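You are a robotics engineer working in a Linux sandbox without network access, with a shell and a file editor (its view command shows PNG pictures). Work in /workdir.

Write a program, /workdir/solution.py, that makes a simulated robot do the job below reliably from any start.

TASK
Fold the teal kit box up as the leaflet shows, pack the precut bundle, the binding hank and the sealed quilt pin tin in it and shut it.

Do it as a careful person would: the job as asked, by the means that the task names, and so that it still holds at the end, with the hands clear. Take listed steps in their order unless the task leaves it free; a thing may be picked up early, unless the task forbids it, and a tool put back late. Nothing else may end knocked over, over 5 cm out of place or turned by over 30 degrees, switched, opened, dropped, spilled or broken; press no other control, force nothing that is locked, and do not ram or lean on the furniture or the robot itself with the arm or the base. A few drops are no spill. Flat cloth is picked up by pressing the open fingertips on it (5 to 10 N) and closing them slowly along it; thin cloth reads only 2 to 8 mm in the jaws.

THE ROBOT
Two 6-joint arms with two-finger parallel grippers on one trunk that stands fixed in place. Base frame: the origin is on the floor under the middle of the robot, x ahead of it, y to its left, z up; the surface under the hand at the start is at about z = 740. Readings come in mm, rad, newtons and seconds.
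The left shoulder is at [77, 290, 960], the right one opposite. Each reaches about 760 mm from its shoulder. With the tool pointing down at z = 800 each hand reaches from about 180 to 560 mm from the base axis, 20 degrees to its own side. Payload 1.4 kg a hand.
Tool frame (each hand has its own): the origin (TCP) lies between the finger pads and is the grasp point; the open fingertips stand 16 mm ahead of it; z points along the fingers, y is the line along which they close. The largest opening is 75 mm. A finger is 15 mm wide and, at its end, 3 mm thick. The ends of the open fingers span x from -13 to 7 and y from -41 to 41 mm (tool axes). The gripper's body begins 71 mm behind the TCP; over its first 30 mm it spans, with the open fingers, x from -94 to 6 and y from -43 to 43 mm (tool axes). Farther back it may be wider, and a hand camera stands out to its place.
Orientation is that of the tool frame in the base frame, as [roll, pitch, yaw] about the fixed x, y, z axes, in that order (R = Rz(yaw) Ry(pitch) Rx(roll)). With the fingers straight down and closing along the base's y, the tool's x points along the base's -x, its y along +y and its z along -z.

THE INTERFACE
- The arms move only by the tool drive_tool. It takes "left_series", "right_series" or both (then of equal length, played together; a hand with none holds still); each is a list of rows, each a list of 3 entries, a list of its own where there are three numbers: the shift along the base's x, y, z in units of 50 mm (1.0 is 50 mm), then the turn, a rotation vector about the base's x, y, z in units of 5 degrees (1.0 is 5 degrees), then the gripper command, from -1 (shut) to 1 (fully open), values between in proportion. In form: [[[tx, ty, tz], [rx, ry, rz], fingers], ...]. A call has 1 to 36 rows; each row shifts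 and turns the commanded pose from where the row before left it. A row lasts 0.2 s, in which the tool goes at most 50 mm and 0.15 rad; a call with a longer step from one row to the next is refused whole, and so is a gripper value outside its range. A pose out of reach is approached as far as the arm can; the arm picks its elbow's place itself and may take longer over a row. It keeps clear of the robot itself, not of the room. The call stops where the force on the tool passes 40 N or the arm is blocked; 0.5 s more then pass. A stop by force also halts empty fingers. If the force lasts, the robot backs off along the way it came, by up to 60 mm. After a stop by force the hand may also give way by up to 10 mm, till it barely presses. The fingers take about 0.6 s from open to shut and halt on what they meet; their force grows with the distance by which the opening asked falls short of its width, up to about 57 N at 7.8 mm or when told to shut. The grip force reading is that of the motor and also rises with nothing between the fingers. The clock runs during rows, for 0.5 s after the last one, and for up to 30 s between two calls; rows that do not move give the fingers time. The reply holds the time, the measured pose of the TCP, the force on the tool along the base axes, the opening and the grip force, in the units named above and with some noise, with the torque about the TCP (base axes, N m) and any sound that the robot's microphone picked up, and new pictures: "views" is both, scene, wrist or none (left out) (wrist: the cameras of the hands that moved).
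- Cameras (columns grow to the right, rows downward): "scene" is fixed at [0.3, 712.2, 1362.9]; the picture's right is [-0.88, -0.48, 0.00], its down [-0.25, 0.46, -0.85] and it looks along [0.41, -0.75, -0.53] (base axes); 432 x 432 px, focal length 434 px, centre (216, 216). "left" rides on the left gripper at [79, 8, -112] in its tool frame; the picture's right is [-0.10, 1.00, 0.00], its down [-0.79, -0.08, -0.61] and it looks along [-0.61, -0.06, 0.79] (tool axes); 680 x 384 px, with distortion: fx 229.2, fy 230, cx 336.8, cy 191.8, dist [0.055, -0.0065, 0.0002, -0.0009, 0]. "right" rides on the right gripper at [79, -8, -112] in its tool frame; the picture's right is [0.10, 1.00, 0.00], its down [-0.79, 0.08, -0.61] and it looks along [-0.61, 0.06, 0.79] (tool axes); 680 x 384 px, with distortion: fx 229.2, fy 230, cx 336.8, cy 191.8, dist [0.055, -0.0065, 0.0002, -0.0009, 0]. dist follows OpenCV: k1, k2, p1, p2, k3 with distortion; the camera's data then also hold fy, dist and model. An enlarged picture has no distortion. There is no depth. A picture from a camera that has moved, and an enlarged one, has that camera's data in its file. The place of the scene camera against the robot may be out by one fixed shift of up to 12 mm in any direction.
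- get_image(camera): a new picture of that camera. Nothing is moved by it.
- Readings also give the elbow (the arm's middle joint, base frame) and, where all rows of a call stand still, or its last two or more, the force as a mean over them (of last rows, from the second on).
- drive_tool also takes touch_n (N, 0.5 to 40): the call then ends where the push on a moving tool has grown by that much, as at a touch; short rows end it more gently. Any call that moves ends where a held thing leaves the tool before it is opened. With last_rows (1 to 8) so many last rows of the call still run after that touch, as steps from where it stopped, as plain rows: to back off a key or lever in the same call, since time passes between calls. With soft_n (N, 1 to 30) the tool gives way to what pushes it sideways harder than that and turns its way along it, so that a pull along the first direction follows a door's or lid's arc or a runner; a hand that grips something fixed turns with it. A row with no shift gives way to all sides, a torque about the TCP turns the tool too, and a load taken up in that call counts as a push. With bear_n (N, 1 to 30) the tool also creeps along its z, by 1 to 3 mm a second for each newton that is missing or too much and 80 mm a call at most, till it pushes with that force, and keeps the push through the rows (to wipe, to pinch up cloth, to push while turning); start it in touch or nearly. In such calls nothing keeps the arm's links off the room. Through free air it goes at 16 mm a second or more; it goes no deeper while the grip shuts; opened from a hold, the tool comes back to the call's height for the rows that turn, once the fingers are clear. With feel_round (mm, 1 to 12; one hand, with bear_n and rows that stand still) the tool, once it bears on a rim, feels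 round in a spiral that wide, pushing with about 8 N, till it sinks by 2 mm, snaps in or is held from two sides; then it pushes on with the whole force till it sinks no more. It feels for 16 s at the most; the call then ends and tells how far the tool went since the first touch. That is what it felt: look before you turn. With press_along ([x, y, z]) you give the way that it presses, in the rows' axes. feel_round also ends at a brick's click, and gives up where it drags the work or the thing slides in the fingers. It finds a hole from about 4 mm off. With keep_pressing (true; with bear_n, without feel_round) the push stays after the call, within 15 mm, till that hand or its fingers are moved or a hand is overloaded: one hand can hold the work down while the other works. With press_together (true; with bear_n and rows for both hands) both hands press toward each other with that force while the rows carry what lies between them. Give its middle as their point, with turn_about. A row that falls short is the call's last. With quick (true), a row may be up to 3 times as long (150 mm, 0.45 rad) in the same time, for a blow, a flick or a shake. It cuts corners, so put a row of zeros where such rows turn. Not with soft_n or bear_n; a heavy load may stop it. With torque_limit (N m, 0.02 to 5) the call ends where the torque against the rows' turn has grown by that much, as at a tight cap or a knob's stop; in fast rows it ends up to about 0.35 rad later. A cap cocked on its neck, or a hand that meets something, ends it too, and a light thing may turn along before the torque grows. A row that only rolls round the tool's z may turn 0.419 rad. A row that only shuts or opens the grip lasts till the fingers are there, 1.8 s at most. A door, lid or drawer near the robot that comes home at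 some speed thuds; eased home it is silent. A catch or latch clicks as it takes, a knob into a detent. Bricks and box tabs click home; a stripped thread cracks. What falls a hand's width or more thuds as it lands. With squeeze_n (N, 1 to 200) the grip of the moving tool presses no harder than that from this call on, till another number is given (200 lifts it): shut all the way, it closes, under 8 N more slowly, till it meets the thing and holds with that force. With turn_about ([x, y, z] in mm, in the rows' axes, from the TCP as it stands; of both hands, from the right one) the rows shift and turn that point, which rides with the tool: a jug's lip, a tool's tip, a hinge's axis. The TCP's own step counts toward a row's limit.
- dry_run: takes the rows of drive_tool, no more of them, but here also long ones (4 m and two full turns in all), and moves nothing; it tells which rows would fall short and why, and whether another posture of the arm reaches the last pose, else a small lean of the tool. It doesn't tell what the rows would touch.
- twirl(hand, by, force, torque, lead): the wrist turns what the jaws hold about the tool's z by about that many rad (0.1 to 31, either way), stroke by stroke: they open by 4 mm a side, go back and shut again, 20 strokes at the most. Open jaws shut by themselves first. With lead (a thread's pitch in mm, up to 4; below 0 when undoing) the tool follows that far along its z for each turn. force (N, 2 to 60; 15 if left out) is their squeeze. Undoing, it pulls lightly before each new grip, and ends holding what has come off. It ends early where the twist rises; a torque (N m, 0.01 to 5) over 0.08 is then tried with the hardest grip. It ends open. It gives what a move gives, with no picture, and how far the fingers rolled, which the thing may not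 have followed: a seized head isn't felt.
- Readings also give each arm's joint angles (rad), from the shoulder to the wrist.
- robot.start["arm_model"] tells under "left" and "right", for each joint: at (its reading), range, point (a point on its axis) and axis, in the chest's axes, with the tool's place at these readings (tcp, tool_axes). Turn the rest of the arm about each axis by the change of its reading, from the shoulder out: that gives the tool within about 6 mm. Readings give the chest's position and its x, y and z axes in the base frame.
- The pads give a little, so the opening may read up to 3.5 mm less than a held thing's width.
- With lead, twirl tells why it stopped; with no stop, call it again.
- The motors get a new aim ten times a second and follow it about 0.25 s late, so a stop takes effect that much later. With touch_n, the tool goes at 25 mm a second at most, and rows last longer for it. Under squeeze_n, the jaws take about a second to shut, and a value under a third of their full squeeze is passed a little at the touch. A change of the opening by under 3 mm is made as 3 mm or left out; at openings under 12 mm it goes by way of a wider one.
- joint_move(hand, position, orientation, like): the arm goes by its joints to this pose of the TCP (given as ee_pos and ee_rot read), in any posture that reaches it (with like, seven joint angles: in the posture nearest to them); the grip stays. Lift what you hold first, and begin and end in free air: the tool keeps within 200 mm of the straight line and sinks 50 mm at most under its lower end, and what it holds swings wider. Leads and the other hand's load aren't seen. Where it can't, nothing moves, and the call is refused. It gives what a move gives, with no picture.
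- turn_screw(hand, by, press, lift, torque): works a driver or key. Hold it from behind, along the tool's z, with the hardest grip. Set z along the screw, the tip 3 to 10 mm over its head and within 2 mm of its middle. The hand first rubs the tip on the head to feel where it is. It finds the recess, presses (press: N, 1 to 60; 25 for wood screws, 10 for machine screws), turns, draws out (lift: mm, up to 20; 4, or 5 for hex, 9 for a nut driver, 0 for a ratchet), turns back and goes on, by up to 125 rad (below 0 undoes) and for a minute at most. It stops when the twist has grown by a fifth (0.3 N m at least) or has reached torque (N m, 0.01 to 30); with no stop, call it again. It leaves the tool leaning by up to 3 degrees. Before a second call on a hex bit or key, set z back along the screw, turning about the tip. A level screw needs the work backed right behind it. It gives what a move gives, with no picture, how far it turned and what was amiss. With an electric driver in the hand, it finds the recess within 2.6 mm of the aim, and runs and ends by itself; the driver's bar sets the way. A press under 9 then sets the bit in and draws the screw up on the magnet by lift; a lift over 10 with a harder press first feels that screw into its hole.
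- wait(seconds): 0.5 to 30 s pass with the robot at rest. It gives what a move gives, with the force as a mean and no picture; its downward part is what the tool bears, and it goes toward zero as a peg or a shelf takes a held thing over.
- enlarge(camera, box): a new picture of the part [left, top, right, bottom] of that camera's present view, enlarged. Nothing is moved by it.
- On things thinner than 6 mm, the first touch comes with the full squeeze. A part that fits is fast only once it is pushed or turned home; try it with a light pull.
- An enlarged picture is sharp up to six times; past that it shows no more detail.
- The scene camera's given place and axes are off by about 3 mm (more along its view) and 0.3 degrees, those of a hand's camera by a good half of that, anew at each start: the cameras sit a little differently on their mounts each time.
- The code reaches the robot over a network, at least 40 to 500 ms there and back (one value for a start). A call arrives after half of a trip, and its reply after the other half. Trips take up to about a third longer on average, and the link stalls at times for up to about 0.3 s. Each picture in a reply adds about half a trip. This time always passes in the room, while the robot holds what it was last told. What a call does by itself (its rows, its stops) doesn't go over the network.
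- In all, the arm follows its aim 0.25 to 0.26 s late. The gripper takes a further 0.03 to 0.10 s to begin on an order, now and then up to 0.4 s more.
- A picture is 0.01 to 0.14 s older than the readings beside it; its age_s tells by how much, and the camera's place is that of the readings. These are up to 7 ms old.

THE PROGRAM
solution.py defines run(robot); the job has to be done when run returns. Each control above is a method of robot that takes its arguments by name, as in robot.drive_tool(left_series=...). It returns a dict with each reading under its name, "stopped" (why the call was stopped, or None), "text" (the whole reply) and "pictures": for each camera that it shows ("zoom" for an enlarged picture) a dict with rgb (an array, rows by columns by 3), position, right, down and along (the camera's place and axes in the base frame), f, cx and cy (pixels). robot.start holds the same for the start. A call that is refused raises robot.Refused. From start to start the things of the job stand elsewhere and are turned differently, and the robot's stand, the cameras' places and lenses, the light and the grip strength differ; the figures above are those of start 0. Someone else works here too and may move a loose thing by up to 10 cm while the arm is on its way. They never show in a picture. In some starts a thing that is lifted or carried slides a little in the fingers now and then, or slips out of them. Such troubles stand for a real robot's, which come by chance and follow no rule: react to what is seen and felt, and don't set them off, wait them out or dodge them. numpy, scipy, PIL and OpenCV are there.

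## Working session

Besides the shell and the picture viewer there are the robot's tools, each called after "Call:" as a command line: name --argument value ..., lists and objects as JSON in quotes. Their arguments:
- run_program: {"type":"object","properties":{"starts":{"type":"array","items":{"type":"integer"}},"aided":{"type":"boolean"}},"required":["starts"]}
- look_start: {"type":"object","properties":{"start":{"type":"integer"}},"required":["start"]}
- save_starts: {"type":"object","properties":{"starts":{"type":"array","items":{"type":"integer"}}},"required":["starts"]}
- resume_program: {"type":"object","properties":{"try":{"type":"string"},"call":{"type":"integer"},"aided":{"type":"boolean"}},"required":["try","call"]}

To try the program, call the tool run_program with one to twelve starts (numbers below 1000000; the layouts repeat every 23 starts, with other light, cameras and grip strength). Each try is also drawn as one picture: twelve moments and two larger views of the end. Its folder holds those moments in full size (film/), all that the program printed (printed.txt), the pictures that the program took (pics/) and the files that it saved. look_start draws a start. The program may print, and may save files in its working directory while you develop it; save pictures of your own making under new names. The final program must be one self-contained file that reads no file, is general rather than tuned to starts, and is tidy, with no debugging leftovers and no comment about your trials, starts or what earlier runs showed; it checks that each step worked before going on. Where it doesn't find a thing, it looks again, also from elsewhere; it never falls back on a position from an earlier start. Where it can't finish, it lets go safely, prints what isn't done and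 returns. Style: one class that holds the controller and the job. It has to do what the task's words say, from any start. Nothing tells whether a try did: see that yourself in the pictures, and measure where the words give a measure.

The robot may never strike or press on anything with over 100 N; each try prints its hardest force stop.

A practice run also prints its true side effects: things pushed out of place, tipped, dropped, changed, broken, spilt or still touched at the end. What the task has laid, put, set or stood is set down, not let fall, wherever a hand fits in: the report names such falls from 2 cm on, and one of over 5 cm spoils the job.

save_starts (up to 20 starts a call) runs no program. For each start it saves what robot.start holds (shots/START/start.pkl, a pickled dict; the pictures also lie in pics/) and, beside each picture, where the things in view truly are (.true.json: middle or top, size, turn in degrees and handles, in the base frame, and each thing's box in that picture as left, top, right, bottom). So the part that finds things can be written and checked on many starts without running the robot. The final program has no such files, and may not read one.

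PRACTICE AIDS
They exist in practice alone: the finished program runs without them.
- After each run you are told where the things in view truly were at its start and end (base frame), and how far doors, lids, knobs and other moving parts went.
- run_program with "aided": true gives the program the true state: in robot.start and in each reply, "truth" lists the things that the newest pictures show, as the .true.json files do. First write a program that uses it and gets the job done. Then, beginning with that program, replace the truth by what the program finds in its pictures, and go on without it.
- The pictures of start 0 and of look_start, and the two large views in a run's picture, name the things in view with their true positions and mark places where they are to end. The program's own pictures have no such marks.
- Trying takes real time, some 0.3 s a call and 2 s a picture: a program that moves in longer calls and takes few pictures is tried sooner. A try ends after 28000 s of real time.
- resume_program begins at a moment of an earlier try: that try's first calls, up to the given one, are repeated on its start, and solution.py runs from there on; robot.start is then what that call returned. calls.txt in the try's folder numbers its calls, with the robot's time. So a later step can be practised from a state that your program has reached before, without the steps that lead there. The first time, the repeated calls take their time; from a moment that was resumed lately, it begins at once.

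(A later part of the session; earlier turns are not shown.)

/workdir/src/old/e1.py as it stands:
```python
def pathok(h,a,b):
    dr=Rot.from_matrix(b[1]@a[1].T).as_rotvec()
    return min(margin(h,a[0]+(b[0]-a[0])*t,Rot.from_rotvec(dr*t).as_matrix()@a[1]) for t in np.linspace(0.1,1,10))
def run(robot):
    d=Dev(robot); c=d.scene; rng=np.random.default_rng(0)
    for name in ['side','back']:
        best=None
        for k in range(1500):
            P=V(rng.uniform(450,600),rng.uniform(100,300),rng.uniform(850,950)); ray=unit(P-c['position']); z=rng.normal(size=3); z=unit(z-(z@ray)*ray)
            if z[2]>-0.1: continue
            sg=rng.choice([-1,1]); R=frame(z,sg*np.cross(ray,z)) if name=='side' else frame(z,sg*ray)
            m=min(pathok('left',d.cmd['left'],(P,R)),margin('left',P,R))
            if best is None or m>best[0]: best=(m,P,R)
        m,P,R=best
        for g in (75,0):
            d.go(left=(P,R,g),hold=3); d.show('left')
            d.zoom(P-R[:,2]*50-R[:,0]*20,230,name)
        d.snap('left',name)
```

```bash
cd /workdir && cat src/c_see.py
```

```text
    # ---------------------------------------------------------------- seeing the card

    def mount(self, hand):
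        """The place and axes of a hand's camera from its fingertips, as the robot gives them."""
        picture = (self.robot.start.get('pictures') or {}).get(hand) or self.call('get_image', camera=hand)['pictures'][hand]
        tool = Rotation.from_euler('xyz', self.reading[hand + '_ee_rot']).as_matrix()
        axes = np.column_stack([picture[key] for key in ('right', 'down', 'along')])
        return (np.array(picture['position']) - self.reading[hand + '_ee_pos']) @ tool - TIP, tool.T @ axes

    def camera_pose(self, hand, q, bias=None):
        bias = self.bias[hand] if bias is None else bias
        tip, tool = self.forward(hand, q, bias)
        return tip + tool @ (self.mounts[hand][0] + bias[10:13]), tool @ spin(bias[13:]) @ self.mounts[hand][1]

    def see(self, *cameras):
        views = []
        for camera in cameras:
            for _ in range(4):
                before = [self.joints(hand) for hand in SIDE if hand == camera]
                picture = self.call('get_image', camera=camera)['pictures'][camera]
                if not before or np.abs(self.joints(camera) - before[0]).max() < 0.0025:
                    break
                self.call('wait', seconds=0.5)
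            views.append(self.view(camera, picture))
        return views

    def view(self, camera, picture):
        """A picture without distortion, with how teal each pixel is and which ones the arms hide."""
        rgb, focal, centre = picture['rgb'], picture['f'], vec(picture['cx'], picture['cy']) - 0.5
        hidden = np.zeros(rgb.shape[:2], np.uint8)
        if picture.get('dist') is not None:
            ideal = np.array([[focal, 0, centre[0]], [0, focal, centre[1]], [0, 0, 1]])
            lens = ideal + np.diag([0, picture['fy'] - focal, 0])
            rgb, inside = (cv2.undistort(image, lens, np.array(picture['dist'], float), None, ideal) for image in (rgb, hidden + 9))
            hidden = cv2.dilate((inside < 9).astype(np.uint8), np.ones((5, 5)))
        if camera in SIDE:
            place, axes = self.camera_pose(camera, self.joints(camera))
        else:
            place, axes = np.array(picture['position']), np.column_stack([picture[key] for key in ('right', 'down', 'along')])
        red, green, blue = np.moveaxis(cv2.GaussianBlur(rgb.astype(np.float32), (0, 0), 0.6), -1, 0)
        teal = (np.minimum(green, 1.15 * blue) - red) / (green + 25)
        view = View(camera, rgb, teal, hidden, place, axes, focal, centre)
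        hidden[self.arms_in(view, {hand: self.joints(hand) for hand in SIDE}) & (teal < 0.2)] = 1
        return view

    def arms_in(self, view, postures):
        arms = np.zeros(view.teal.shape, np.uint8)
        for hand, q in postures.items():
            centres, radii = self.spheres(hand, q[None], self.gap[hand])
            for pixel, depth, radius in zip(*project(view, centres[0]), radii + (6 if hand == view.camera else 14)):
                if depth > 1.3 * radius and np.abs(pixel).max() < 3000:
                    cv2.circle(arms, tuple(pixel.astype(int).tolist()), int(view.focal * radius / depth), 1, -1)
        return arms > 0

    def placed_panels(self, box, folds):
        """Rotations and shifts, stacked, that take the flat panels to their places in the base frame."""
        origin, frame = self.box_frame(box)
        axes, shifts = map(np.array, zip(*self.panel_frames(folds).values()))
        return frame @ axes, origin + shifts @ frame.T

    @staticmethod
    def faces_seen(view, axes, shifts):
        """For each panel the height in the flat blank of the face that is turned to the camera."""
        return 3.0 * (np.einsum('ij,ij->i', view.place - shifts, axes[..., 2]) > 1.5)

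    def silhouette(self, view, axes, shifts, scale=1):
        mask = np.zeros([size // scale for size in view.teal.shape], np.uint8)
        for panel, turned, shift, face in zip(PANELS.values(), axes, shifts, self.faces_seen(view, axes, shifts)):
            corners = panel.outline @ turned[:, :2].T + shift + face * turned[:, 2]
            depth = (corners - view.place) @ view.axes[:, 2] - 15
            if depth.min() < 0:
                cut = [[a] * bool(da > 0) + [a + (b - a) * da / (da - db)] * bool(da * db < 0)
                       for a, b, da, db in zip(corners, np.roll(corners, -1, 0), depth, np.roll(depth, -1) + 1e-9)]
                corners = np.array(sum(cut, []))
            if len(corners):
                pixels = (project(view, corners)[0] + 0.5) / scale - 0.5
                cv2.fillPoly(mask, [np.round(pixels * 8).astype(np.int32)], 1, shift=3)
        return mask

    def match_rim(self, view, axes, shifts, span):
        """Finds the teal's edge within span pixels of the model's silhouette.

        Gives the panel and flat point of each match, its pixel and the edge's normal there.
        """
        panel = RIM[:, 0].astype(int)
        flat = np.column_stack([RIM[:, 1:3], self.faces_seen(view, axes, shifts)[panel]])
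        steps = flat, flat + RIM[:, [4, 3, 3]] * (-1, 1, 0), flat + RIM[:, [3, 4, 4]] * (1, 1, 0)
        (pixel, depth), (ahead, _), (beyond, _) = (
            project(view, np.einsum('nij,nj->ni', axes[panel], points) + shifts[panel]) for points in steps)
        normal = (ahead - pixel)[:, ::-1] * (1, -1)
        normal *= (np.sign(((beyond - pixel) * normal).sum(1)) / (np.linalg.norm(normal, axis=1) + 1e-9))[:, None]

        def across(image, offsets, outside=0):
            return sample(image, pixel[:, None] + normal[:, None] * offsets[:, None], outside)

        covered = across(self.silhouette(view, axes, shifts), vec(2, 3.5, 5)).any(1)
        offsets = np.arange(-span - 1, span + 1.1, 0.25)
        profile = across(view.teal, offsets, np.nan)
        drop = np.nan_to_num(profile[:, :-8] - profile[:, 8:]) * (across(view.hidden, offsets[4:-4], 1) == 0)
        best = np.argmax(drop * np.exp(-0.5 * (offsets[4:-4] / span) ** 2), 1)
        good = (depth > 30) & ~covered & (drop[np.arange(len(best)), best] > 0.11) & (across(view.hidden, vec(-2, 2), 1) == 0).all(1)
        return panel[good], flat[good], (pixel + normal * offsets[4:-4][best, None])[good], normal[good]

    def fit(self, views, doubts, box_doubt=(8, 8, 3), camera_doubt=2.5, spans=(12, 7, 4, 3)):
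        """Fits the box's pose, the creases named in doubts and the cameras' poses to the teal's edges.

        Doubts are in mm and degrees. Gives the pose, the creases, the views as corrected and the misfits.
        """
        camera_doubts = np.repeat([camera_doubt, camera_doubt / 300], 3)
        scale = np.concatenate([box_doubt, list(doubts.values())] + [camera_doubts] * len(views))
        first = 3 + len(doubts)

        def unpack(x):
            x = x * scale
            return (self.box + x[:3], {name: self.fold[name] + change for name, change in zip(doubts, x[3:])},
                    [nudged(view, change) for view, change in zip(views, x[first:].reshape(-1, 6))])

        def misfits(x):
            box, folds, cameras = unpack(x)
            axes, shifts = self.placed_panels(box, folds)
            return np.concatenate([
                ((project(view, np.einsum('nij,nj->ni', axes[panel], flat) + shifts[panel])[0] - pixel) * normal).sum(1)
                for view, (panel, flat, pixel, normal) in zip(cameras, matches)])

        x = np.zeros(len(scale))
        for span in spans:
            box, folds, cameras = unpack(x)
            matches = [self.match_rim(view, *self.placed_panels(box, folds), span) for view in cameras]
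            here = misfits(x)
            slopes = np.column_stack([(misfits(x + 1e-3 * step) - here) / 1e-3 for step in np.eye(len(x))])
            change = np.zeros(len(x))
            for width in span * vec(1, 0.5, 0.25, 0.17, 0.17):
                weighted = slopes.T / (1 + ((here + slopes @ change) / width) ** 2) / (0.5 * span) ** 2
                change = -np.linalg.solve(weighted @ slopes + np.eye(len(x)), weighted @ here + x)
            x = x + change
        spread = np.sqrt(np.diag(np.linalg.inv(weighted @ slopes + np.eye(len(x))))) * scale
        return *unpack(x), misfits(x), spread

    @staticmethod
    def evidence(view):
        """For each pixel: 1 where it shows the card, -1 where it does not and 0 where that is unknown."""
        return np.clip((view.teal - 0.17) / 0.06, -1, 1) * (view.hidden == 0)

    def search(self, views, doubts, box_doubt):
        """Tries out poses and creases, one at a time, for the silhouette that covers the teal best."""
        shrunk = [cv2.resize(self.evidence(view), None, fx=0.25, fy=0.25, interpolation=cv2.INTER_AREA) for view in views]
        start, scale = np.r_[self.box, [self.fold[name] for name in doubts]], np.r_[box_doubt, list(doubts.values())]

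        def cover(x):
            placed = self.placed_panels(x[:3], dict(zip(doubts, x[3:])))
            return sum((self.silhouette(view, *placed, 4) * image).sum() for view, image in zip(views, shrunk)) \
                - 2 * (((x - start) / scale) ** 2).sum()

        x = start
        for share in (3, 2, 1, 0.5):
            for step in np.diag(scale)[np.argsort(-np.r_[0, 0, 0, scale[3:]], kind='stable')]:
                x = max((x + t * step for t in np.linspace(-share, share, 13 if share > 1 else 7)), key=cover)
        self.box = x[:3]
        self.fold.update(zip(doubts, x[3:]))

    def find_blank(self, views):
        """Slides and turns the flat blank's shape over the teal as it lies on the table."""
        cell, half = 5, 60
        grid = np.stack(np.meshgrid(np.arange(-30, 1000, cell), np.arange(-650, 650, cell), TABLE + 3.0), -1)[:, :, 0]
        teal = 0
        for view in views:
            pixel, depth = project(view, grid)
            teal = teal + sample(self.evidence(view), pixel) * (depth > 30)
        found = []
        for yaw in range(-180, 180, 4):
            shape = np.zeros((2 * half + 1,) * 2, np.float32)
            for panel in PANELS.values():
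                cv2.fillPoly(shape, [np.round(panel.outline @ turn(2, np.radians(yaw))[:2, :2].T / cell + half).astype(np.int32)], 1)
            _, score, _, (column, row) = cv2.minMaxLoc(cv2.matchTemplate(teal.astype(np.float32), shape, cv2.TM_CCORR))
            found.append((score / shape.sum(), *grid[row + half, column + half, :2], yaw))
        if max(found)[0] < 0.3:
            raise Setback('the blank is not to be seen')
        self.box = np.array(max(found)[1:])

    def survey_poses(self, hand, count):
        """Postures of an arm, as unlike as may be, in which its camera sees the blank from near by."""
        middle, options = self.aim(vec(0, 50, 0), DOWN).tip, []
        for _ in range(4000):
            tip = self.random.uniform((280, -100, 815), (590, 240, 890)) * (1, SIDE[hand], 1)
            axes = turn(2, self.random.uniform(-1.3, 1.3)) @ self.natural(hand, tip, *self.random.uniform((0, -100), (58, 100)))
            sight = unit(middle - tip - axes @ self.mounts[hand][0])
            if sight @ axes @ self.mounts[hand][1] @ unit((0, -0.2, 1)) > 0.88 and sight[2] < -0.55:
                q = self.inverse(hand, tip, axes)
                if self.joint_room(q) > 0.12 and self.clearances(hand, q[None], 0).min() > 35:
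                    options.append(q)
        poses = sorted(options, key=lambda q: self.camera_pose(hand, q)[1][2, 2])[:1]
        while 0 < len(poses) < count:
            poses.append(max(options, key=lambda q: min(np.linalg.norm((q - p) * (3, 3, 3, 1.5, 1.5, 1)) for p in poses)))
        return poses[:1] + sorted(poses[1:], key=lambda q: q[5])

    def calibrate(self):
        """Learns how each arm's true pose differs from its readings, from pictures of the flat blank."""
        guess, sightings = self.box.copy(), {hand: [] for hand in SIDE}
        scale = np.r_[7, 7, 1, BIAS_DOUBT, BIAS_DOUBT]

        def misfits(x):
            origin, frame = self.box_frame(guess + x[:3] * scale[:3])
            rows = [np.zeros((0, 6))]
            for hand, bias in zip(SIDE, (x * scale)[3:].reshape(2, -1)):
                if sightings[hand]:
                    q, places, axes = map(np.array, zip(*sightings[hand]))
                    place, turned = self.camera_pose(hand, q, bias)
                    swing = twist(frame @ axes, turned)
                    rows.append(np.hstack([origin + places @ frame.T - place + np.cross(swing, 150 * turned[..., 2]), 200 * swing]))
            return np.concatenate(rows)

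        x = np.zeros(len(scale))
        for hand in SIDE:
            for q in self.survey_poses(hand, 11):
                self.travel(hand, Aim(*self.forward(hand, q), 0.0, np.zeros(3)))
                views = self.see(hand)
                self.search(views, {}, (15, 15, 4))
                _, _, (view,), errors, spread = self.fit(views, {}, (0.01,) * 3, 25, (20, 14, 10, 7, 4, 3, 3))
                if (np.abs(errors) < 1).sum() > max(90, 0.75 * len(errors)):
                    sightings[hand].append((self.joints(hand), self.in_box(view.place), self.box_frame()[1].T @ view.axes))
                    x = least_squares(lambda x: np.r_[misfits(x).ravel(), x], x, loss='soft_l1', f_scale=1.5, max_nfev=8).x
                    self.bias = dict(zip(SIDE, (x * scale)[3:].reshape(2, -1)))
                self.box = guess + x[:3] * scale[:3]
            self.park(hand)
        errors = np.linalg.norm(misfits(x), axis=1)
        self.log('calibrated', [len(s) for s in sightings.values()], np.sort(errors), self.box, self.bias)
        if min(map(len, sightings.values())) < 6 or np.percentile(errors, 80) > 5:
            raise Setback('the pictures of the blank do not agree')

    def viewpoints(self, hand, point, count):
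        """Postures of an arm, picked at random, in which its camera has a point in view ahead of the fingers."""
        options = []
        for _ in range(150 * count):
            heading, dip, roll, far = self.random.uniform((-180, 28, -110, 230), (180, 85, 110, 400))
            sight = leaning(heading, 90 - dip, roll)
            axes = sight @ turn(1, np.radians(18))
            q = self.inverse(hand, point - far * sight[:, 2] - axes @ self.mounts[hand][0], axes)
            if self.joint_room(q) > 0.12 and self.clearances(hand, q[None], self.gap[hand]).min() > 50:
                options.append(q)
            if len(options) == count:
                break
        return options

    def take_stand(self, hand, doubts, box_doubt, earlier):
        """Moves a hand to where its picture will tell most about the box, beyond what earlier views tell."""
        placed = self.placed_panels(self.box, {})
        middles = [axes[:, :2] @ panel.outline.mean(0) + shift
                   for (name, panel), axes, shift in zip(PANELS.items(), *placed) if name == 'base' or name in doubts]

        def imagined(q):
            view = View(hand, None, np.zeros((340, 620)), None, *self.camera_pose(hand, q), 229, vec(310, 170))
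            return view._replace(teal=self.silhouette(view, *placed).astype(np.float32),
                                 hidden=self.arms_in(view, self.target | {hand: q}).astype(np.uint8))

        def cost(q):
            spread = self.fit(earlier + [imagined(q)], doubts, box_doubt, 1.5, (4,))[-1]
            return np.log(spread ** 2 + 1).sum() + np.linalg.norm((q - self.target[hand]) * LEVER) / 800

        for q in sorted(self.viewpoints(hand, np.mean(middles, 0), 24), key=cost)[:3]:
            with suppress(Setback):
                self.travel(hand, Aim(*self.forward(hand, q), self.gap[hand], np.zeros(3)))
                return [imagined(q)]
        return []

    def inspect(self, *hands, box=(8, 8, 4), doubts=None):
        """Looks at the box with free hands, from well chosen places."""
        earlier = []
        for hand in hands:
            earlier += self.take_stand(hand, doubts or {}, box, earlier)
        return self.look(*hands, box=box, doubts=doubts)

    def look(self, *cameras, box=(6, 6, 2), doubts=None):
        """Brings the pose of the box and its creases up to date; doubts says how far off they may be."""
        views, doubts = self.see(*cameras), doubts or {}
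        self.search(views, {name: doubt for name, doubt in doubts.items() if doubt > 4}, box)
        self.box, folds, views, errors, spread = self.fit(views, doubts, box, 1.5, (8, 5, 3, 3))
        self.fold.update(folds)
        self.log('  seen', len(errors), (np.abs(errors) < 1).mean().round(2), spread[:3 + len(doubts)])
        return views
```

```bash
cd /workdir && cat src/d_fold.py src/dev.py src/e1.py src/e2.py dry.py
```

```text
    # ---------------------------------------------------------------- handling the card

    def hold(self, hand, point, axes, gap=0.0, force=14.0):
        """Pins the blank to the table with the fingertips, pushing partly along the fingers to spare the wrist."""
        push = force * (0.25 * axes[:, 2] * (1, 1, 0) - UP)
        self.travel(hand, self.aim(vec(*point, 22), axes, gap))
        self.move(40, **{hand: [self.aim(vec(*point, 5), axes, gap), self.aim(vec(*point, 3), axes, gap, -4 * UP),
                                self.aim(vec(*point, 3), axes, gap, push)]})

    def drag(self, shift, swing, reach=95):
        """One stroke of both hands on the flat blank; it follows by about half of the fingers' way."""
        ways = {}
        for hand, s in SIDE.items():
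            ways[hand] = []
            for t in np.linspace(0, 1, 4 + int(abs(swing) / 10)):
                arm = turn(2, np.radians((t - 0.5) * swing)) @ vec(0, s * reach, 0)
                tip = vec(*(self.box[:2] + (t - 0.2) * shift), TABLE + 3) + arm
                ways[hand].append(Aim(tip, self.natural(hand, tip, 28), 0.0, -7 * UP))
        for hand, way in ways.items():
            self.travel(hand, way[0]._replace(tip=way[0].tip + 22 * UP, force=np.zeros(3)))
        self.move(50, **{hand: [self.aimed(hand, -20 * UP), way[0]] for hand, way in ways.items()})
        self.move(70, **{hand: [b._replace(force=b.force + 2.5 * unit(b.tip - a.tip)) for a, b in zip(way, way[1:])]
                         for hand, way in ways.items()})
        self.move(**{hand: [self.aimed(hand, self.tip(hand) - self.aimed(hand).tip + up * UP, force=np.zeros(3))
                            for up in (0, 45)] for hand in ways})

    def slide_blank(self, goal):
        for _ in range(16):
            shift, swing = goal[:2] - self.box[:2], wrap(goal[2] - self.box[2])
            way = np.linalg.norm(shift)
            if way < 12 and abs(swing) < 4:
                return
            shift, swing = shift * min(1, 50 / way), np.clip(swing, -32, 32)
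            self.drag(shift * (1.25 + 4 / max(way, 8)), swing * (1.5 + 6 / max(abs(swing), 3)))
            self.box = self.box + (*shift, swing)
            self.look('left', 'right', box=(12, 12, 6))
        raise Setback('the blank does not slide into place')

    def crease_force(self, name, angle, lever):
        """The force that holds a crease at an angle: card springs back by two fifths of its bend."""
        length = np.ptp(PANELS[name].outline @ PANELS[name].axis)
        return max(0.3, CREASE_STIFFNESS * length * min(angle - self.fold[name], 6.6 + 0.4 * angle) / lever)

    def lift_edge(self, hand, name, point, outward, folds, trail, lean, squeeze, gap=70.0):
        """Raises a flap by the friction of one finger pad on its edge, far enough to set its creases.

        trail is the way along that edge in which the camera stands out, and lean the tool's lean toward it.
        """
        outward, point = vec(*outward, 0), vec(*point, 0)
        start = self.on_panel(name, point)[0]
        tilt = np.clip(0.14 + start[2] / 150, 0.14, 0.3)
        along = unit(-np.tan(np.radians(lean)) * vec(*trail, 0) - UP - tilt * outward)
        camera = unit(np.cross(outward, along))
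        camera *= np.sign(camera[:2] @ trail)
        axes = np.column_stack([camera, np.cross(along, camera), along])
        pad = axes[:, 1] * np.sign(axes[:, 1] @ outward) * gap / 2
        edge = start * (1, 1, 0) - pad + 6 * abs(camera[2]) * UP - tilt * start[2] * outward
        self.travel(hand, self.aim(edge + 9 * outward + (30 + start[2]) * UP, axes, gap))
        self.look(hand)
        self.move(40, free=True, **{hand: self.aim(edge + 9 * outward + 8 * UP, axes, gap)})
        self.move(30, **{hand: self.aim(edge + 8 * outward, axes, gap, -4 * UP)})
        self.move(20, **{hand: self.aim(edge, axes, gap, -3 * UP - 6 * outward)})
        edge = self.in_box(self.tip(hand))
        self.move(20, **{hand: self.aim(edge, axes, gap, -1.5 * UP - squeeze * outward)})
        self.show(hand, 'edge')
        root = next(iter(folds))
        crease, way = self.on_panel(root, vec(*PANELS[root].hinge, 1.5))[0], []
        for t in np.linspace(0, 1, 8):
            now = {key: self.fold[key] + t * (angle - self.fold[key]) for key, angle in folds.items()}
            place = self.on_panel(name, point, now)[0]
            chord = (place - crease) @ outward * outward + (place[2] - crease[2]) * UP
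            across = unit(chord @ outward * UP - chord[2] * outward)
            bend = self.crease_force(root, now[root], np.linalg.norm(chord))
            way.append(self.aim(edge + place - start, axes, gap, bend * across - squeeze * unit(chord)))
        self.move(110, **{hand: way})
        self.show(hand, 'up'); self.call('get_image', camera=hand); self.angles()
        self.move(110, **{hand: [aim._replace(tip=aim.tip + self.box_frame()[1] @ (k * 6 * outward + 25 * UP * (k > 0)), force=np.zeros(3))
                                 for k, aim in enumerate(way[:2:-1])]})
        self.withdraw(hand, 25 * outward + 15 * UP)

    def arc(self, name, table, angles, inward=0.0):
        """Aims that push a panel round its crease with shut fingers.

        The table's rows give, by angle: the place along the crease, the radius and the tool's heading, lean and roll.
        """
        panel, table, way = PANELS[name], np.array(table, float), []
        parent, shift = self.panel_frames()[panel.parent]
        hinge, axis = vec(*panel.hinge, 1.5), vec(*panel.axis, 0)
        for angle in angles:
            _, along, radius, *tool = (np.interp(angle, table[:, 0], column) for column in table.T)
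            outward, normal = np.array([np.cross(UP, axis), UP]) @ spin(axis * np.radians(angle)).T
            force = self.crease_force(name, angle, radius) * (normal - inward * outward)
            way.append(self.aim(shift + parent @ (hinge + along * axis + radius * outward), leaning(*tool), 0.0, parent @ force))
        return way

    def get_under(self, hand, first, offset):
        """Slides the shut fingers along the table from an offset in the box frame to the first aim of a stroke."""
        offset, first = self.box_frame()[1] @ offset, first._replace(force=np.zeros(3))
        self.travel(hand, first._replace(tip=first.tip + 1.5 * offset + 25 * UP))
        self.move(50, free=True, **{hand: first._replace(tip=first.tip + offset + 2 * UP)})
        self.settle(hand)
        self.move(40, **{hand: first._replace(force=-unit(offset))})

    def go_back(self, hand, way):
        self.move(100, **{hand: [aim._replace(force=np.zeros(3)) for aim in way[::-1]]})

    # ---------------------------------------------------------------- the folds

    def start_back_wall(self):
        self.hold('right', (-20, 5), leaning(95, 28), 70, 15)
        for _ in range(5):
            if self.on_panel('left wing', vec(-135, 190, 0))[0][2] > 9:
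                break
            self.lift_edge('left', 'tuck', (-45, 283), (0, 1), {'back': 18, 'lid': 33, 'tuck': 3}, (-1, 0), 24,
                           3.0 if self.fold['lid'] < 2 else 1.8)
            self.inspect('left', doubts={'back': 2, 'lid': 6, 'tuck': 2}, box=(3, 3, 2))
        self.mark('b')
        table = (1, -106, 120, 0, 60, 90), (90, -98, 136, -18, 60, 90)
        way = self.arc('back', table, np.linspace(1, 86, 9), -0.2)
        self.get_under('left', way[0], (-42, 8, 0))
        self.push_along('left', way[1:], within=8)
        self.note('part', 'left')
        self.go_back('left', way[3:])
        self.withdraw('left', (-60, 20, 0))
        self.fold['back'] = 32
        self.inspect('left', doubts={'back': 8, 'lid': 8, 'left wing': 8})
        self.withdraw('right', (0, 0, 20))

    def finish_back_wall(self, angle=150):
        self.hold('right', (-80, -27), leaning(92, 54, 89), force=9.5)
        self.look('left', box=(3, 3, 2))
        table = ((10, -84, 64, -20, 60, 90), (50, -76, 58, -25, 60, 90), (90, -70, 52, -25, 52, 90),
                 (120, -62, 52, -35, 36, 88), (150, -55, 52, -45, 20, 85))
        way = self.arc('back', table, np.linspace(self.fold['back'] - 14, angle - 5, 13), 0.1)
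        self.get_under('left', way[0], (-50, 25, 0))
        self.note('under', 'left')
        self.push_along('left', way[1:7], within=5)
        self.note('part', 'left')
        self.push_along('left', way[7:11], within=5)
        self.note('part', 'left')
        self.push_along('left', way[11:])
        self.note('over', 'left')
        self.go_back('left', way[4:])
        self.withdraw('left', (-50, 30, 20))
        self.fold['back'] = 83
        self.inspect('left', doubts={'back': 8, 'lid': 8, 'left wing': 8})
        self.withdraw('right', (0, 0, 20))

    def fold_front_wall(self, angle=152):
        self.park('right')
        self.hold('left', (-25, 14), leaning(14, 32, -16), force=14)
        for _ in range(4):
            if self.fold['front'] > 8:
                break
            self.lift_edge('right', 'front', (60, -116.5), (0, -1), {'front': 42}, (-1, 0), -4, 4.0, 40)
            self.inspect('right', doubts={'front': 8}, box=(3, 3, 2))
        self.mark('f')
        table = (0, -28, 48, 81, 59, -75), (150, -28, 48, 100, 57, -92)
        way = self.arc('front', table, np.linspace(3, angle - 5, 11), 0.1)
        self.get_under('right', way[0], (-3, -24, 0))
        self.push_along('right', way[1:])
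        self.note('over', 'right')
        self.go_back('right', way[4:])
        self.withdraw('right', (0, -30, 20))
        self.fold['front'] = 84
        self.inspect('right', doubts={'front': 8})
        self.withdraw('left', (0, 0, 20))


import pickle, base64, time
from PIL import Image
np.set_printoptions(precision=1, suppress=True, linewidth=200)
TRUE={'front wall':'front','back wall':'back','lid':'lid','tuck flap':'tuck'}
for s_ in SIDE:
    for a_,b_ in (('front ear','front ear'),('back ear','back ear'),('outer wall','outer'),('wall top','top'),('inner wall','inner'),('lid wing','wing')): TRUE[f'{s_} {a_}']=f'{s_} {b_}'
class Dev(KitBoxPacker):
    def __init__(s,robot):
        s.calls=0; s.n=0; s.T={}; s.tfold={}; s.tbox=None; s.scene_cam=None
        if STATE:
            s.robot=robot; s.reading=robot.start; s.__dict__.update(pickle.loads(base64.b64decode(STATE)))
        else:
            KitBoxPacker.__init__(s,robot); s.tfold=dict(s.fold); s.scene_cam={k:v for k,v in robot.start['pictures']['scene'].items() if k!='rgb'}
        s.take(robot.start)
    def log(s,*a): print(*a)
    def take(s,r):
        if r.get('truth') and r.get('pictures'): s.fresh={TRUE.get(t['name'].replace('teal kit box ','')) for t in r['truth']}|getattr(s,'fresh',set())
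        elif not r.get('pictures'): s.fresh=set()
        for t in r.get('truth') or []:
            n=t['name'].replace('teal kit box ',''); s.T[n]=t
            if n in TRUE: s.tfold[TRUE[n]]=t['now']
            if n=='teal kit box': s.tbox=vec(*t['centre'][:2],t['yaw'])
    def call(s,tool,**a):
        r=KitBoxPacker.call(s,tool,**a); s.calls+=1; s.take(r)
        extra=[l for l in r['text'].split('\n') if l and not l.startswith(('left_','right_','left joints','right joints','chest','clock','truth','stops so far'))]
        if extra and tool=='drive_tool': print('  >>',extra)
        for cam,p in (r.get('pictures') or {}).items():
            s.n+=1; Image.fromarray(p['rgb']).save(f'p{s.n:03d}_{cam}.png')
            pickle.dump({'pic':p,'cam':cam,'q':{h:s.joints(h) for h in SIDE},'reading':{k:v for k,v in s.reading.items() if k not in('pictures','truth')},'bias':dict(s.bias),'lead':{h:v.copy() for h,v in s.lead.items()},'mounts':s.mounts,'gap':dict(s.gap),'box':s.box,'fold':dict(s.fold),'tbox':s.tbox,'tfold':dict(s.tfold),'T':dict(s.T),'seen':[t['name'] for t in r.get('truth') or []]},open(f'p{s.n:03d}_{cam}.pkl','wb'))
        return r
    def mark(s,name):
        st={k:v for k,v in s.__dict__.items() if k not in('robot','reading')}
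        open(f'state_{name}.txt','w').write(base64.b64encode(pickle.dumps(st)).decode()); print('MARK',name,s.calls,'t=%.0f'%s.reading['clock'])
    def show(s,h,tag=''):
        a=s.aimed(h); B=s.box_frame()[1]; print(f"{tag} {h[0]} p={s.in_box(s.tip(h))} err={(s.tip(h)-a.tip)@B} F={a.force@B} w={s.reading[h+'_gripper_width']}")
    def angles(s,tag=''):
        print(tag,s.tbox,s.T['teal kit box'].get('tilt'),' '.join(f"{abbr(n)}={v:.0f}{'' if n in s.fresh else '?'}" for n,v in s.tfold.items() if abs(v)>.5))
    def zoom(s,p=(0,20,50),size=380,tag=None):
        c=s.scene_cam; d=s.aim(vec(*p),DOWN).tip-c['position']; u=216+c['f']*vec(d@c['right'],d@c['down'])/(d@c['along']); k=int(size/2*c['f']/np.linalg.norm(d)); u=np.clip(u,k,432-k).astype(int)
        s.call('enlarge',camera='scene',box=[int(u[0]-k),int(u[1]-k),int(u[0]+k),int(u[1]+k)])
        if tag: s.angles(tag)
class Aided(Dev):
    def look(s,*cams,**k):
        v=KitBoxPacker.look(s,*cams,**k); ds=k.get('doubts') or {}
        print('look',s.box,s.tbox is not None and s.box-s.tbox,' '.join(f"{abbr(n)}={s.fold[n]:.0f}/{s.tfold[n]:.0f}" for n in s.fold if n in ds or abs(s.fold[n]-s.tfold[n])>5))
        if CHEAT:
            for n in s.fold:
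                if abs(s.fold[n]-s.tfold[n])>CHEAT and n in s.fresh: s.fold[n]=s.tfold[n]
        return v
    def note(s,tag,hand=None):
        if hand: s.show(hand,tag)
        if ZOOM: s.zoom(tag=tag)
def abbr(n): return ''.join(w[0] for w in n.split()) if ' ' in n else n
ZOOM=True; CHEAT=0
def run(robot):
    d=Aided(robot)
    d.slide_blank(vec(456,-25,-30)); d.park('left'); d.mark('a')
    d.start_back_wall(); d.mark('c')
    d.finish_back_wall(); d.mark('d')
    d.fold_front_wall(); d.mark('g')
def run(robot):
    d=Aided(robot); d.look(); rng=np.random.default_rng(1)
    d.park('left'); d.park('right')
    c=d.aim(vec(0,50,0),DOWN).tip
    for hand,s in SIDE.items():
        n=0; P=[]
        while len(P)<34:
            p=vec(rng.uniform(260,640),s*rng.uniform(-130,260),rng.uniform(775,900))
            az=np.degrees(np.arctan2(p[1]-300*s,p[0]-60))+rng.uniform(-80,80)
            A=leaning(az,rng.uniform(0,62),rng.uniform(-100,100)); q=d.inverse(hand,p,A)
            if d.joint_room(q)<.1 or d.clearances(hand,q[None],0).min()<12: continue
            cam=p+A@vec(79,0,-128); look=A@vec(-.61,0,.79)
            if unit(c-cam)@look<np.cos(np.radians(32)) or cam[2]<850 or unit(c-cam)[2]>-.45: continue
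            P.append((p,A))
        for p,A in P:
            try: d.travel(hand,Aim(p,A,0.,np.zeros(3)))
            except Setback as e: print(e); continue
            d.call('get_image',camera=hand)
        d.park(hand)
# runs solution.py without physics: checks reach and routes
import sys,pickle,os,numpy as np
os.makedirs('/workdir/tmp/dry',exist_ok=True); os.chdir('/workdir/tmp/dry')
G={'__name__':'x'}; exec(compile(open('/workdir/solution.py').read(),'solution.py','exec'),G); A=G['Aided']; K=G['KitBoxPacker']
V='-v' in sys.argv
def play(s,paths,free=False,**o):
    for h,p in paths.items():
        Q=np.array([x[0] for x in p]); room=min(s.joint_room(q) for q in Q); C=s.clearances(h,Q,max(x[1] for x in p)); C[:,1,s.spheres(h,Q[:1],0)[1]<30]=99; c=C.min((0,2)).round()
        s.target[h],s.gap[h],s.force[h]=p[-1]; s.command[h]=p[-1][0]
        if V or room<.08 or c[1:].min()<0: print('   ',sys._getframe(2).f_code.co_name,sys._getframe(2).f_lineno,h,len(p),s.in_box(s.tip(h)).round(),'room %.2f'%room,c)
A.play=play; A.joints=lambda s,h:s.target[h] if hasattr(s,'target') and h in s.target else np.delete(np.array(s.reading[h+'_joint angles'],float),2)
A.look=lambda s,*a,**k:[]; A.note=lambda s,*a,**k:None; A.call=lambda s,*a,**k:s.reading; A.show=lambda *a:None; A.angles=lambda *a:None; A.zoom=lambda *a,**k:None; A.mark=lambda s,n:print('mark',n); A.take=lambda *a:None; A.DRY=True
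class R: start=pickle.load(open('/workdir/shots/19/start.pkl','rb'))
G['run'](R()); print('dry ok')
```

```bash
cd /workdir && cat tmp/plan.py tmp/p2.py tmp/off.py; ls start0/pics runs | head -80
```

```text
exec(open('/workdir/tmp/off.py').read())
from scipy.spatial import ConvexHull
_g=open('/workdir/src/geo.py').read(); exec(_g[_g.index('def boxv'):_g.index('_H={}')])
d=fresh(); _L={}
def hull(g):
    g=round(g/5)*5
    if g not in _L: _L[g]=np.concatenate([surf(v,6 if i in(0,2) else 14) for i,v in enumerate(pieces(g))])
    return _L[g]
EDG={n:(p.outline,np.array([unit(e)[::-1]*(1,-1) for e in np.roll(p.outline,-1,0)-p.outline])) for n,p in PANELS.items()}
for n,p in PANELS.items():
    H=ConvexHull(p.outline); EDG[n]=H.equations
_F={}
def frames(f):
    k=tuple(sorted(f.items()))
    if k not in _F: d.fold={n:0. for n in d.fold}; _F[k]=d.panel_frames(f)
    return _F[k]
def cardist(f,P,skip=()):
    out=[]
    for n,(R,t) in frames(f).items():
        if n in skip: out.append(np.full(len(P),999.)); continue
        Q=(P-t)@R; e=(Q[:,:2]@EDG[n][:,:2].T+EDG[n][:,2]).max(1); out.append(np.hypot(np.maximum(e,0),np.maximum(np.abs(Q[:,2]-1.5)-1.5,0)))
    out=np.array(out); return out.min(0),out.argmin(0)
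NAMES=list(PANELS)
def evalu(box,f,hands,skip=()):
    d.box=np.array(box,float); out=[]; qs={}
    for h,p,R,g in hands:
        a=d.aim(vec(*p),R,g); q=d.inverse(h,a.tip,a.axes); qs[h]=q
        H=hull(g); H=H[-H[:,2]>14]; P=H@R.T+p; c,w=cardist(f,P,skip); sc=np.maximum(1,60/-H[:,2]); i=(c*sc).argmin()
        r=dict(room=d.joint_room(q),card=(c*sc)[i]-1.0*(c<1).sum(),who=(NAMES[w[i]],H[i].round().tolist()),table=((P[:,2]-1)*sc).min(),arm=99)
        if q is not None:
            C,rad=d.spheres(h,q[None],g); k=rad>=35; c,w=cardist(f,d.in_box(C[0][k])); r['arm']=min((c-rad[k]).min(),d.clearances(h,q[None],g)[0,1][rad>=30].min()+8); _F.pop((),0)
        out.append(r)
    gap=99
    if len(hands)==2 and all(q is not None for q in qs.values()):
        (A,ra),(B,rb)=[d.spheres(h,qs[h][None],g) for h,p,R,g in hands]; gap=(np.linalg.norm(A[0][:,None]-B[0],axis=-1)-ra[:,None]-rb).min()
    return out,gap
def near(box): return [np.add(box,e) for e in((15,-12,5),(15,12,-5),(-15,0,0))]
def score(box,states,skip=()):
    v=[]
    for f,*hands in states:
        rs,gap=evalu(box,f,hands,skip); v.append((gap-22)/14)
        for r in rs: v+=[r['room']/.2,r['card']/12,r['table']/6,r['arm']/15]
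        for b in near(box):
            d.box=b
            for h,p,R,g in hands: a=d.aim(vec(*p),R,g); v.append(d.joint_room(d.inverse(h,a.tip,a.axes))/.15)
    v=np.array(v); return -np.log(np.exp(-4*np.clip(v,-30,2)).sum())/4
def rep(box,states,skip=()):
    for f,*hands in states:
        rs,gap=evalu(box,f,hands,skip); print(' | '.join(f"{h[0][0]} {np.round(h[1])} m={r['room']:.2f} c={r['card']:.0f} {r['who'][0]}{np.int_(r['who'][1])} t={min(99,r['table']):.0f} a={min(99,r['arm']):.0f}" for h,r in zip(hands,rs)),f'gap={gap:.0f}' if gap!=99 else '')
def search(fn,x0,sd,n=12,pop=24,seed=0,lo=None,hi=None):
    rng=np.random.default_rng(seed); m=np.array(x0,float); sd=np.array(sd,float); best=(fn(m),m)
    for i in range(n):
        X=m+sd*rng.standard_normal((pop,len(m))); X[0]=best[1]
        if lo is not None: X=np.clip(X,lo,hi)
        s=np.array([fn(x) for x in X]); k=np.argsort(-s)[:pop//4]
        if s[k[0]]>best[0]: best=(s[k[0]],X[k[0]])
        sd=.6*sd+.4*np.sqrt(((X[k]-m)**2).mean(0)); m=X[k].mean(0)
    return best
def best(box,make,starts,sd,skip=(),bonus=lambda x:0,**kw):
    R=[search(lambda x:score(box,make(x),skip)+bonus(x),x0,sd,**kw) for x0 in starts]
    for s,x in R: print('score %.2f'%s,np.round(x).astype(int).tolist())
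    x=max(R,key=lambda r:r[0])[1]; rep(box,make(x),skip); return x
def on(f,n,x,y,z=1.5): R,t=frames(f)[n]; return R@vec(x,y,z)+t
def lerp(a,b,t): return np.asarray(a,float)*(1-t)+np.asarray(b,float)*t
def draw(f,hands,az=-60,el=30,size=420,span=620):
    a,e=np.radians([az,el]); view=vec(np.cos(e)*np.cos(a),np.cos(e)*np.sin(a),np.sin(e)); rt=vec(-np.sin(a),np.cos(a),0); up=np.cross(view,rt); tri=[]
    def add(v,col):
        H=ConvexHull(v)
        for t,eq in zip(v[H.simplices],H.equations):
            if eq[:3]@view>0: tri.append((t,np.array(col)*(.45+.55*abs(eq[:3]@unit(view+vec(0,0,.8)+.5*rt)))))
    for n,(R,t) in frames(f).items(): add(np.array([[x,y,z] for x,y in PANELS[n].outline for z in(0,3)])@R.T+t,(40,190,190))
    for h,p,R,g in hands:
        for v in pieces(g): add(v@R.T+p,(230,120,90) if h=='left' else (130,130,240))
    img=np.full((size,size,3),235,np.uint8); Zb=np.full((size,size),-1e9); yy,xx=np.mgrid[:size,:size]
    for t,col in tri:
        t=t-vec(0,20,60); u=np.c_[t@rt,-t@up]*size/span+size/2; m=np.zeros((size,size),np.uint8); cv2.fillConvexPoly(m,np.round(u*16).astype('i4'),1,shift=4)
        try: c=np.linalg.solve(np.c_[u,np.ones(3)],t@view)
        except Exception: continue
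        k=m>0; z=np.clip(c[0]*xx[k]+c[1]*yy[k]+c[2],(t@view).min(),(t@view).max()); ok=z>Zb[k]; Zb[yy[k][ok],xx[k][ok]]=z[ok]; img[yy[k][ok],xx[k][ok]]=col
    return img
exec(open('/workdir/tmp/plan.py').read())
box=tuple(map(float,sys.argv[1:4]))
def make(x):
    hold=('left',vec(x[0],x[1],3),leaning(*x[2:5]),0); out=[]
    for a in (14,45,90,125,152):
        t=(a-14)/138; f={'back':84,'lid':14,'left wing':12,'front':max(a,35)}
        out.append((f,('right',on(f|{'front':a},'front',x[5],-59-48,-3)+(0,0,3*(a<20)),leaning(*lerp(x[6:9],x[9:12],t)),0),hold))
    return out
best(box,make,[[-16,11,5,35,0,30,85,56,-85,90,50,-85],[-16,11,5,35,0,30,85,56,85,90,50,85]],[12,5,12,5,12,12,10,3,10,15,6,20],lo=[-50,0,-90,0,-180,-40,0,52,-180,0,20,-180],hi=[50,25,90,42,180,60,180,64,180,180,64,180],n=12,bonus=lambda x:-abs(x[0]-x[5])/300)
import sys,glob,pickle,base64
src=''.join(open(f).read() for f in sorted(glob.glob('/workdir/src/[a-d]_*.py')))
exec(src)
np.set_printoptions(precision=1,suppress=True,linewidth=200)
class Fake:
    start=pickle.load(open('/workdir/shots/19/start.pkl','rb'))
def fresh(state=None):
    d=KitBoxPacker(Fake()); d.log=print
    if state: d.__dict__.update(pickle.loads(base64.b64decode(open(state).read())))
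    return d
from PIL import Image
def load(d,f):
    D=pickle.load(open(f,'rb')); d.reading=D['reading']; d.__dict__.update({k:D[k] for k in ('bias','lead','mounts') if k in D and 'lead' in D}); return D,d.view('scene' if D['cam']=='zoom' else D['cam'],D['pic'])
def overlay(d,v,box,folds,k=1):
    im=cv2.resize(v.rgb,None,fx=k,fy=k); A,S=d.placed_panels(box,folds); h=cv2.resize(v.hidden,None,fx=k,fy=k)>0; im[h]=im[h]*.6+vec(60,0,60)
    for p,a,s,z in zip(PANELS.values(),A,S,d.faces_seen(v,A,S)):
        u,dep=project(v,p.outline@a[:,:2].T+s+z*a[:,2])
        if dep.min()>15: cv2.polylines(im,[np.round(((u+.5)*k-.5)*8).astype('i4')],True,(255,255,0),1,cv2.LINE_AA,3)
    for u in d.match_rim(v,A,S,3)[2]: cv2.circle(im,tuple(np.round((u+.5)*k-.5).astype(int).tolist()),1,(255,0,0),-1)
    return im
def sheet(ims,cols=2,w=None):
    if w: ims=[cv2.resize(i,(w,i.shape[0]*w//i.shape[1]),interpolation=cv2.INTER_AREA) for i in ims]
    H=max(i.shape[0] for i in ims); ims=[np.pad(i,((0,H-i.shape[0]),(0,0),(0,0))) for i in ims]
    while len(ims)%cols: ims.append(ims[0]*0)
    Image.fromarray(np.vstack([np.hstack(ims[i:i+cols]) for i in range(0,len(ims),cols)])).save('/workdir/tmp/a.png')
runs:
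003_start6
004_start5
005_start13
006_start13
007_start18
008_start19
009_start13
010_start19
011_start19
012_start19
013_start19
014_start19
015_start19
016_start19
017_start19
018_start19
019_start19
020_start19
021_start19
022_start19
023_start19
024_start19
025_start19
026_start19
027_start19
028_start19
029_start19
030_start19
031_start19
032_start19
033_start19
034_start19
035_start19
036_start19

start0/pics:
000_left.json
000_left.png
000_right.json
000_right.png
000_scene.json
000_scene.png
```

View /workdir/start0/pics/000_scene.png

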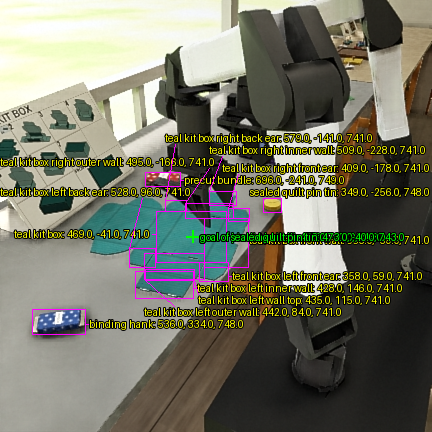

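```bash
cd /workdir && ls runs/036_start19 | head -30; ls runs/036_start19/film; cat runs/036_start19/printed.txt | cut -c1-220 | tail -70
```

```text
calls.txt
film
film.png
p026_left.pkl
p026_left.png
p027_right.pkl
p027_right.png
p028_left.pkl
p028_left.png
p029_right.pkl
p029_right.png
p030_left.pkl
p030_left.png
p031_right.pkl
p031_right.png
p032_left.pkl
p032_left.png
p033_right.pkl
p033_right.png
p034_left.pkl
p034_left.png
p035_left.pkl
p035_left.png
p036_left.pkl
p036_left.png
p037_left.pkl
p037_left.png
p038_left.pkl
p038_left.png
p039_left.pkl
00_0s.png
01_23s.png
02_43s.png
03_74s.png
04_100s.png
05_133s.png
06_159s.png
07_200s.png
08_250s.png
09_313s.png
10_372s.png
11_459s.png
 [457. -22. -34.] 0 
  seen 220 0.88 [1.8 1.5 0.3 0.8 1.1 1.3]
look [462.7 -23.6 -33.3] [ 5.7 -1.6  0.7] back=-1/0 lid=1/0 tuck=-1/-0
  seen 133 0.89 [2.2 1.5 0.3]
look [460.3 -22.7 -33.4] [ 3.3 -0.7  0.6] 
edge l p=[-49.6 244.2   7. ] err=[ 1.9 -1.2 -0.2] F=[-0.  -3.  -1.5] w=70.3
up l p=[-59.1 167.5 146.2] err=[ -7.6 -12.7 -10.3] F=[-0.  -2.4 -1.8] w=70.3
 [457. -22. -34.] 0 back=2 lid=2
  seen 188 0.87 [1.8 1.4 0.3 0.7 1.  1.3]
look [462.9 -22.3 -33. ] [ 5.9 -0.3  1. ] back=1/2 lid=4/2 tuck=-1/0
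  seen 129 0.87 [2.2 1.5 0.3]
look [462.1 -20.9 -33.3] [5.1 1.1 0.7] 
edge l p=[-49.9 241.1  10. ] err=[ 2.5 -0.9 -0.1] F=[ 0.  -1.8 -1.5] w=70.3
up l p=[-49.7 184.1 141.2] err=[ 2.6  7.  -5.5] F=[ 0.  -1.5 -1. ] w=70.3
 [457. -22. -34.] 0 back=19 lid=29 tuck=5
  seen 229 0.87 [1.8 1.4 0.3 0.8 1.1 1.6]
look [463.7 -22.6 -33.1] [ 6.7 -0.6  0.9] back=1/3 lid=10/7 tuck=-2/1
MARK b 130 t=254
part l p=[-96.5  65.8 144.8] err=[ 1.8 -2.6  8.4] F=[ 0.  -2.1  0.6] w=0.0
part [458. -22. -34.] 0 back=77 lid=21 tuck=1 lw=18
  seen 222 0.91 [2.2 1.8 0.3 0.9 0.9 0.6]
look [465.5 -23.5 -34. ] [ 7.5 -1.5  0. ] back=32/33 lid=13/11 lw=13/13
MARK c 144 t=289
  seen 227 0.86 [1.8 1.4 0.3]
look [466.6 -22.6 -34.1] [ 7.6 -0.6 -0.1] 
under l p=[-82.4 120.7  24.5] err=[0.  2.  3.5] F=[ 0.9 -0.4  0. ] w=0.0
under [459. -26. -38.] 0 back=34 lid=11 tuck=1 lw=18
part l p=[-74.4  63.4  54.6] err=[-3.1 -3.4  0.4] F=[-0.  -3.7  0.2] w=0.0
part [459. -29. -40.] 0 back=92 lid=10 tuck=1 lw=13
part l p=[-55.5  27.2  47.5] err=[ 5.6 -2.8  2.8] F=[-0.  -3.3 -2.7] w=0.0
part [459. -29. -40.] 0 back=129 lid=10 tuck=1 lw=13
over l p=[-56.9  14.8  34.6] err=[-0.7 -1.6  3.3] F=[-0.  -5.2 -9.3] w=0.0
over [459. -29. -40.] 0 back=145 lid=1 tuck=1 lbe=-24 lw=13
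  seen 185 0.9 [1.8 2.1 0.3 0.9 1.2 1.1]
look [467.8 -29.  -39.4] [ 8.8 -0.   0.6] back=79/81 lid=13/9 lbe=0/-9 lw=16/13
MARK d 172 t=340
  seen 70 0.89 [1.6 1.6 0.3]
look [465.7 -28.5 -39.2] [6.7 0.5 0.8] lbe=0/-9 rbe=0/-9
edge r p=[ 60.7 -92.7   5.7] err=[0.6 2.  0.3] F=[-0.   4.  -1.5] w=40.2
up r p=[ 67.1 -53.5  47. ] err=[ 7.  27.4  2.7] F=[ 0.   4.3 -1.1] w=39.9
 [460. -28. -39.] 0 back=81 lid=9 tuck=1? lbe=-9 lw=13 rbe=-9?
  seen 165 1.0 [1.7 1.5 0.3 0.6]
look [465.4 -28.  -39.1] [ 5.4  0.  -0.1] front=-0/0 lbe=0/-9 rbe=0/-9
  seen 79 0.9 [1.6 1.6 0.3]
look [465.2 -27.4 -38.6] [5.2 0.6 0.4] lbe=0/-9 rbe=0/-9
edge r p=[ 60.3 -92.5   5.1] err=[-2.   1.7 -0.3] F=[ 0.   4.  -1.5] w=40.2
up r p=[ 70.3 -53.3  50.6] err=[ 7.9 27.1  6. ] F=[-0.   4.3 -1.1] w=39.9
 [461. -28. -39.] 0 front=1 back=81 lid=9 tuck=1? lbe=-9 lw=13 rbe=-9?
  seen 198 0.94 [1.8 1.5 0.3 0.9]
look [464.6 -27.7 -38.9] [3.6 0.3 0.1] front=-0/1 lbe=0/-9 rbe=0/-9
  seen 76 0.84 [1.6 1.6 0.3]
look [465.5 -27.2 -38.2] [4.5 0.8 0.8] lbe=0/-9 rbe=0/-9
edge r p=[ 59.8 -93.1   5.4] err=[-1.3  1.5  0.6] F=[-0.   4.  -1.5] w=40.2
up r p=[ 68.6 -54.3  50.2] err=[ 7.5 26.5  6.3] F=[ 0.   4.3 -1.1] w=39.9
 [461. -27. -38.] 0 back=80 lid=9 tuck=1? lbe=-9 lw=13 rbe=-9?
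  seen 198 0.92 [1.8 1.6 0.3 0.8]
look [464.8 -27.3 -38.3] [ 3.8 -0.3 -0.3] front=-1/0 lbe=0/-9 rbe=0/-9
  seen 79 0.84 [1.6 1.6 0.3]
look [467.6 -26.5 -37.8] [6.6 0.5 0.2] lbe=0/-9 rbe=0/-9
edge r p=[ 58.6 -92.7   4.6] err=[-2.5  0.4 -1. ] F=[-0.   4.  -1.5] w=40.2
up r p=[ 69.2 -50.7  51.5] err=[ 8.2 28.7  6.5] F=[-0.   4.3 -1.1] w=39.9
 [462. -27. -38.] 0 front=1 back=80 lid=9 tuck=1? lbe=-9 lw=13 rbe=-9?
  seen 177 0.98 [1.7 1.6 0.3 0.6]
look [467.7 -26.6 -37.8] [5.7 0.4 0.2] front=0/1 lbe=0/-9 rbe=0/-9
MARK f 223 t=432
over r p=[ 28.7 -17.9  26.8] err=[ 0.8  0.8 -0.8] F=[ 0.   0.8 -1.5] w=0.0
over [462. -27. -38.] 0 front=1 back=80 lid=9 tuck=1? lbe=-9 lw=13 rbe=-9
  seen 104 0.91 [2.1 1.7 0.5 2.6]
look [467.2 -26.1 -37.1] [4.2 0.9 0.9] front=77/1 lbe=0/-9 rbe=0/-9
MARK g 238 t=459
```

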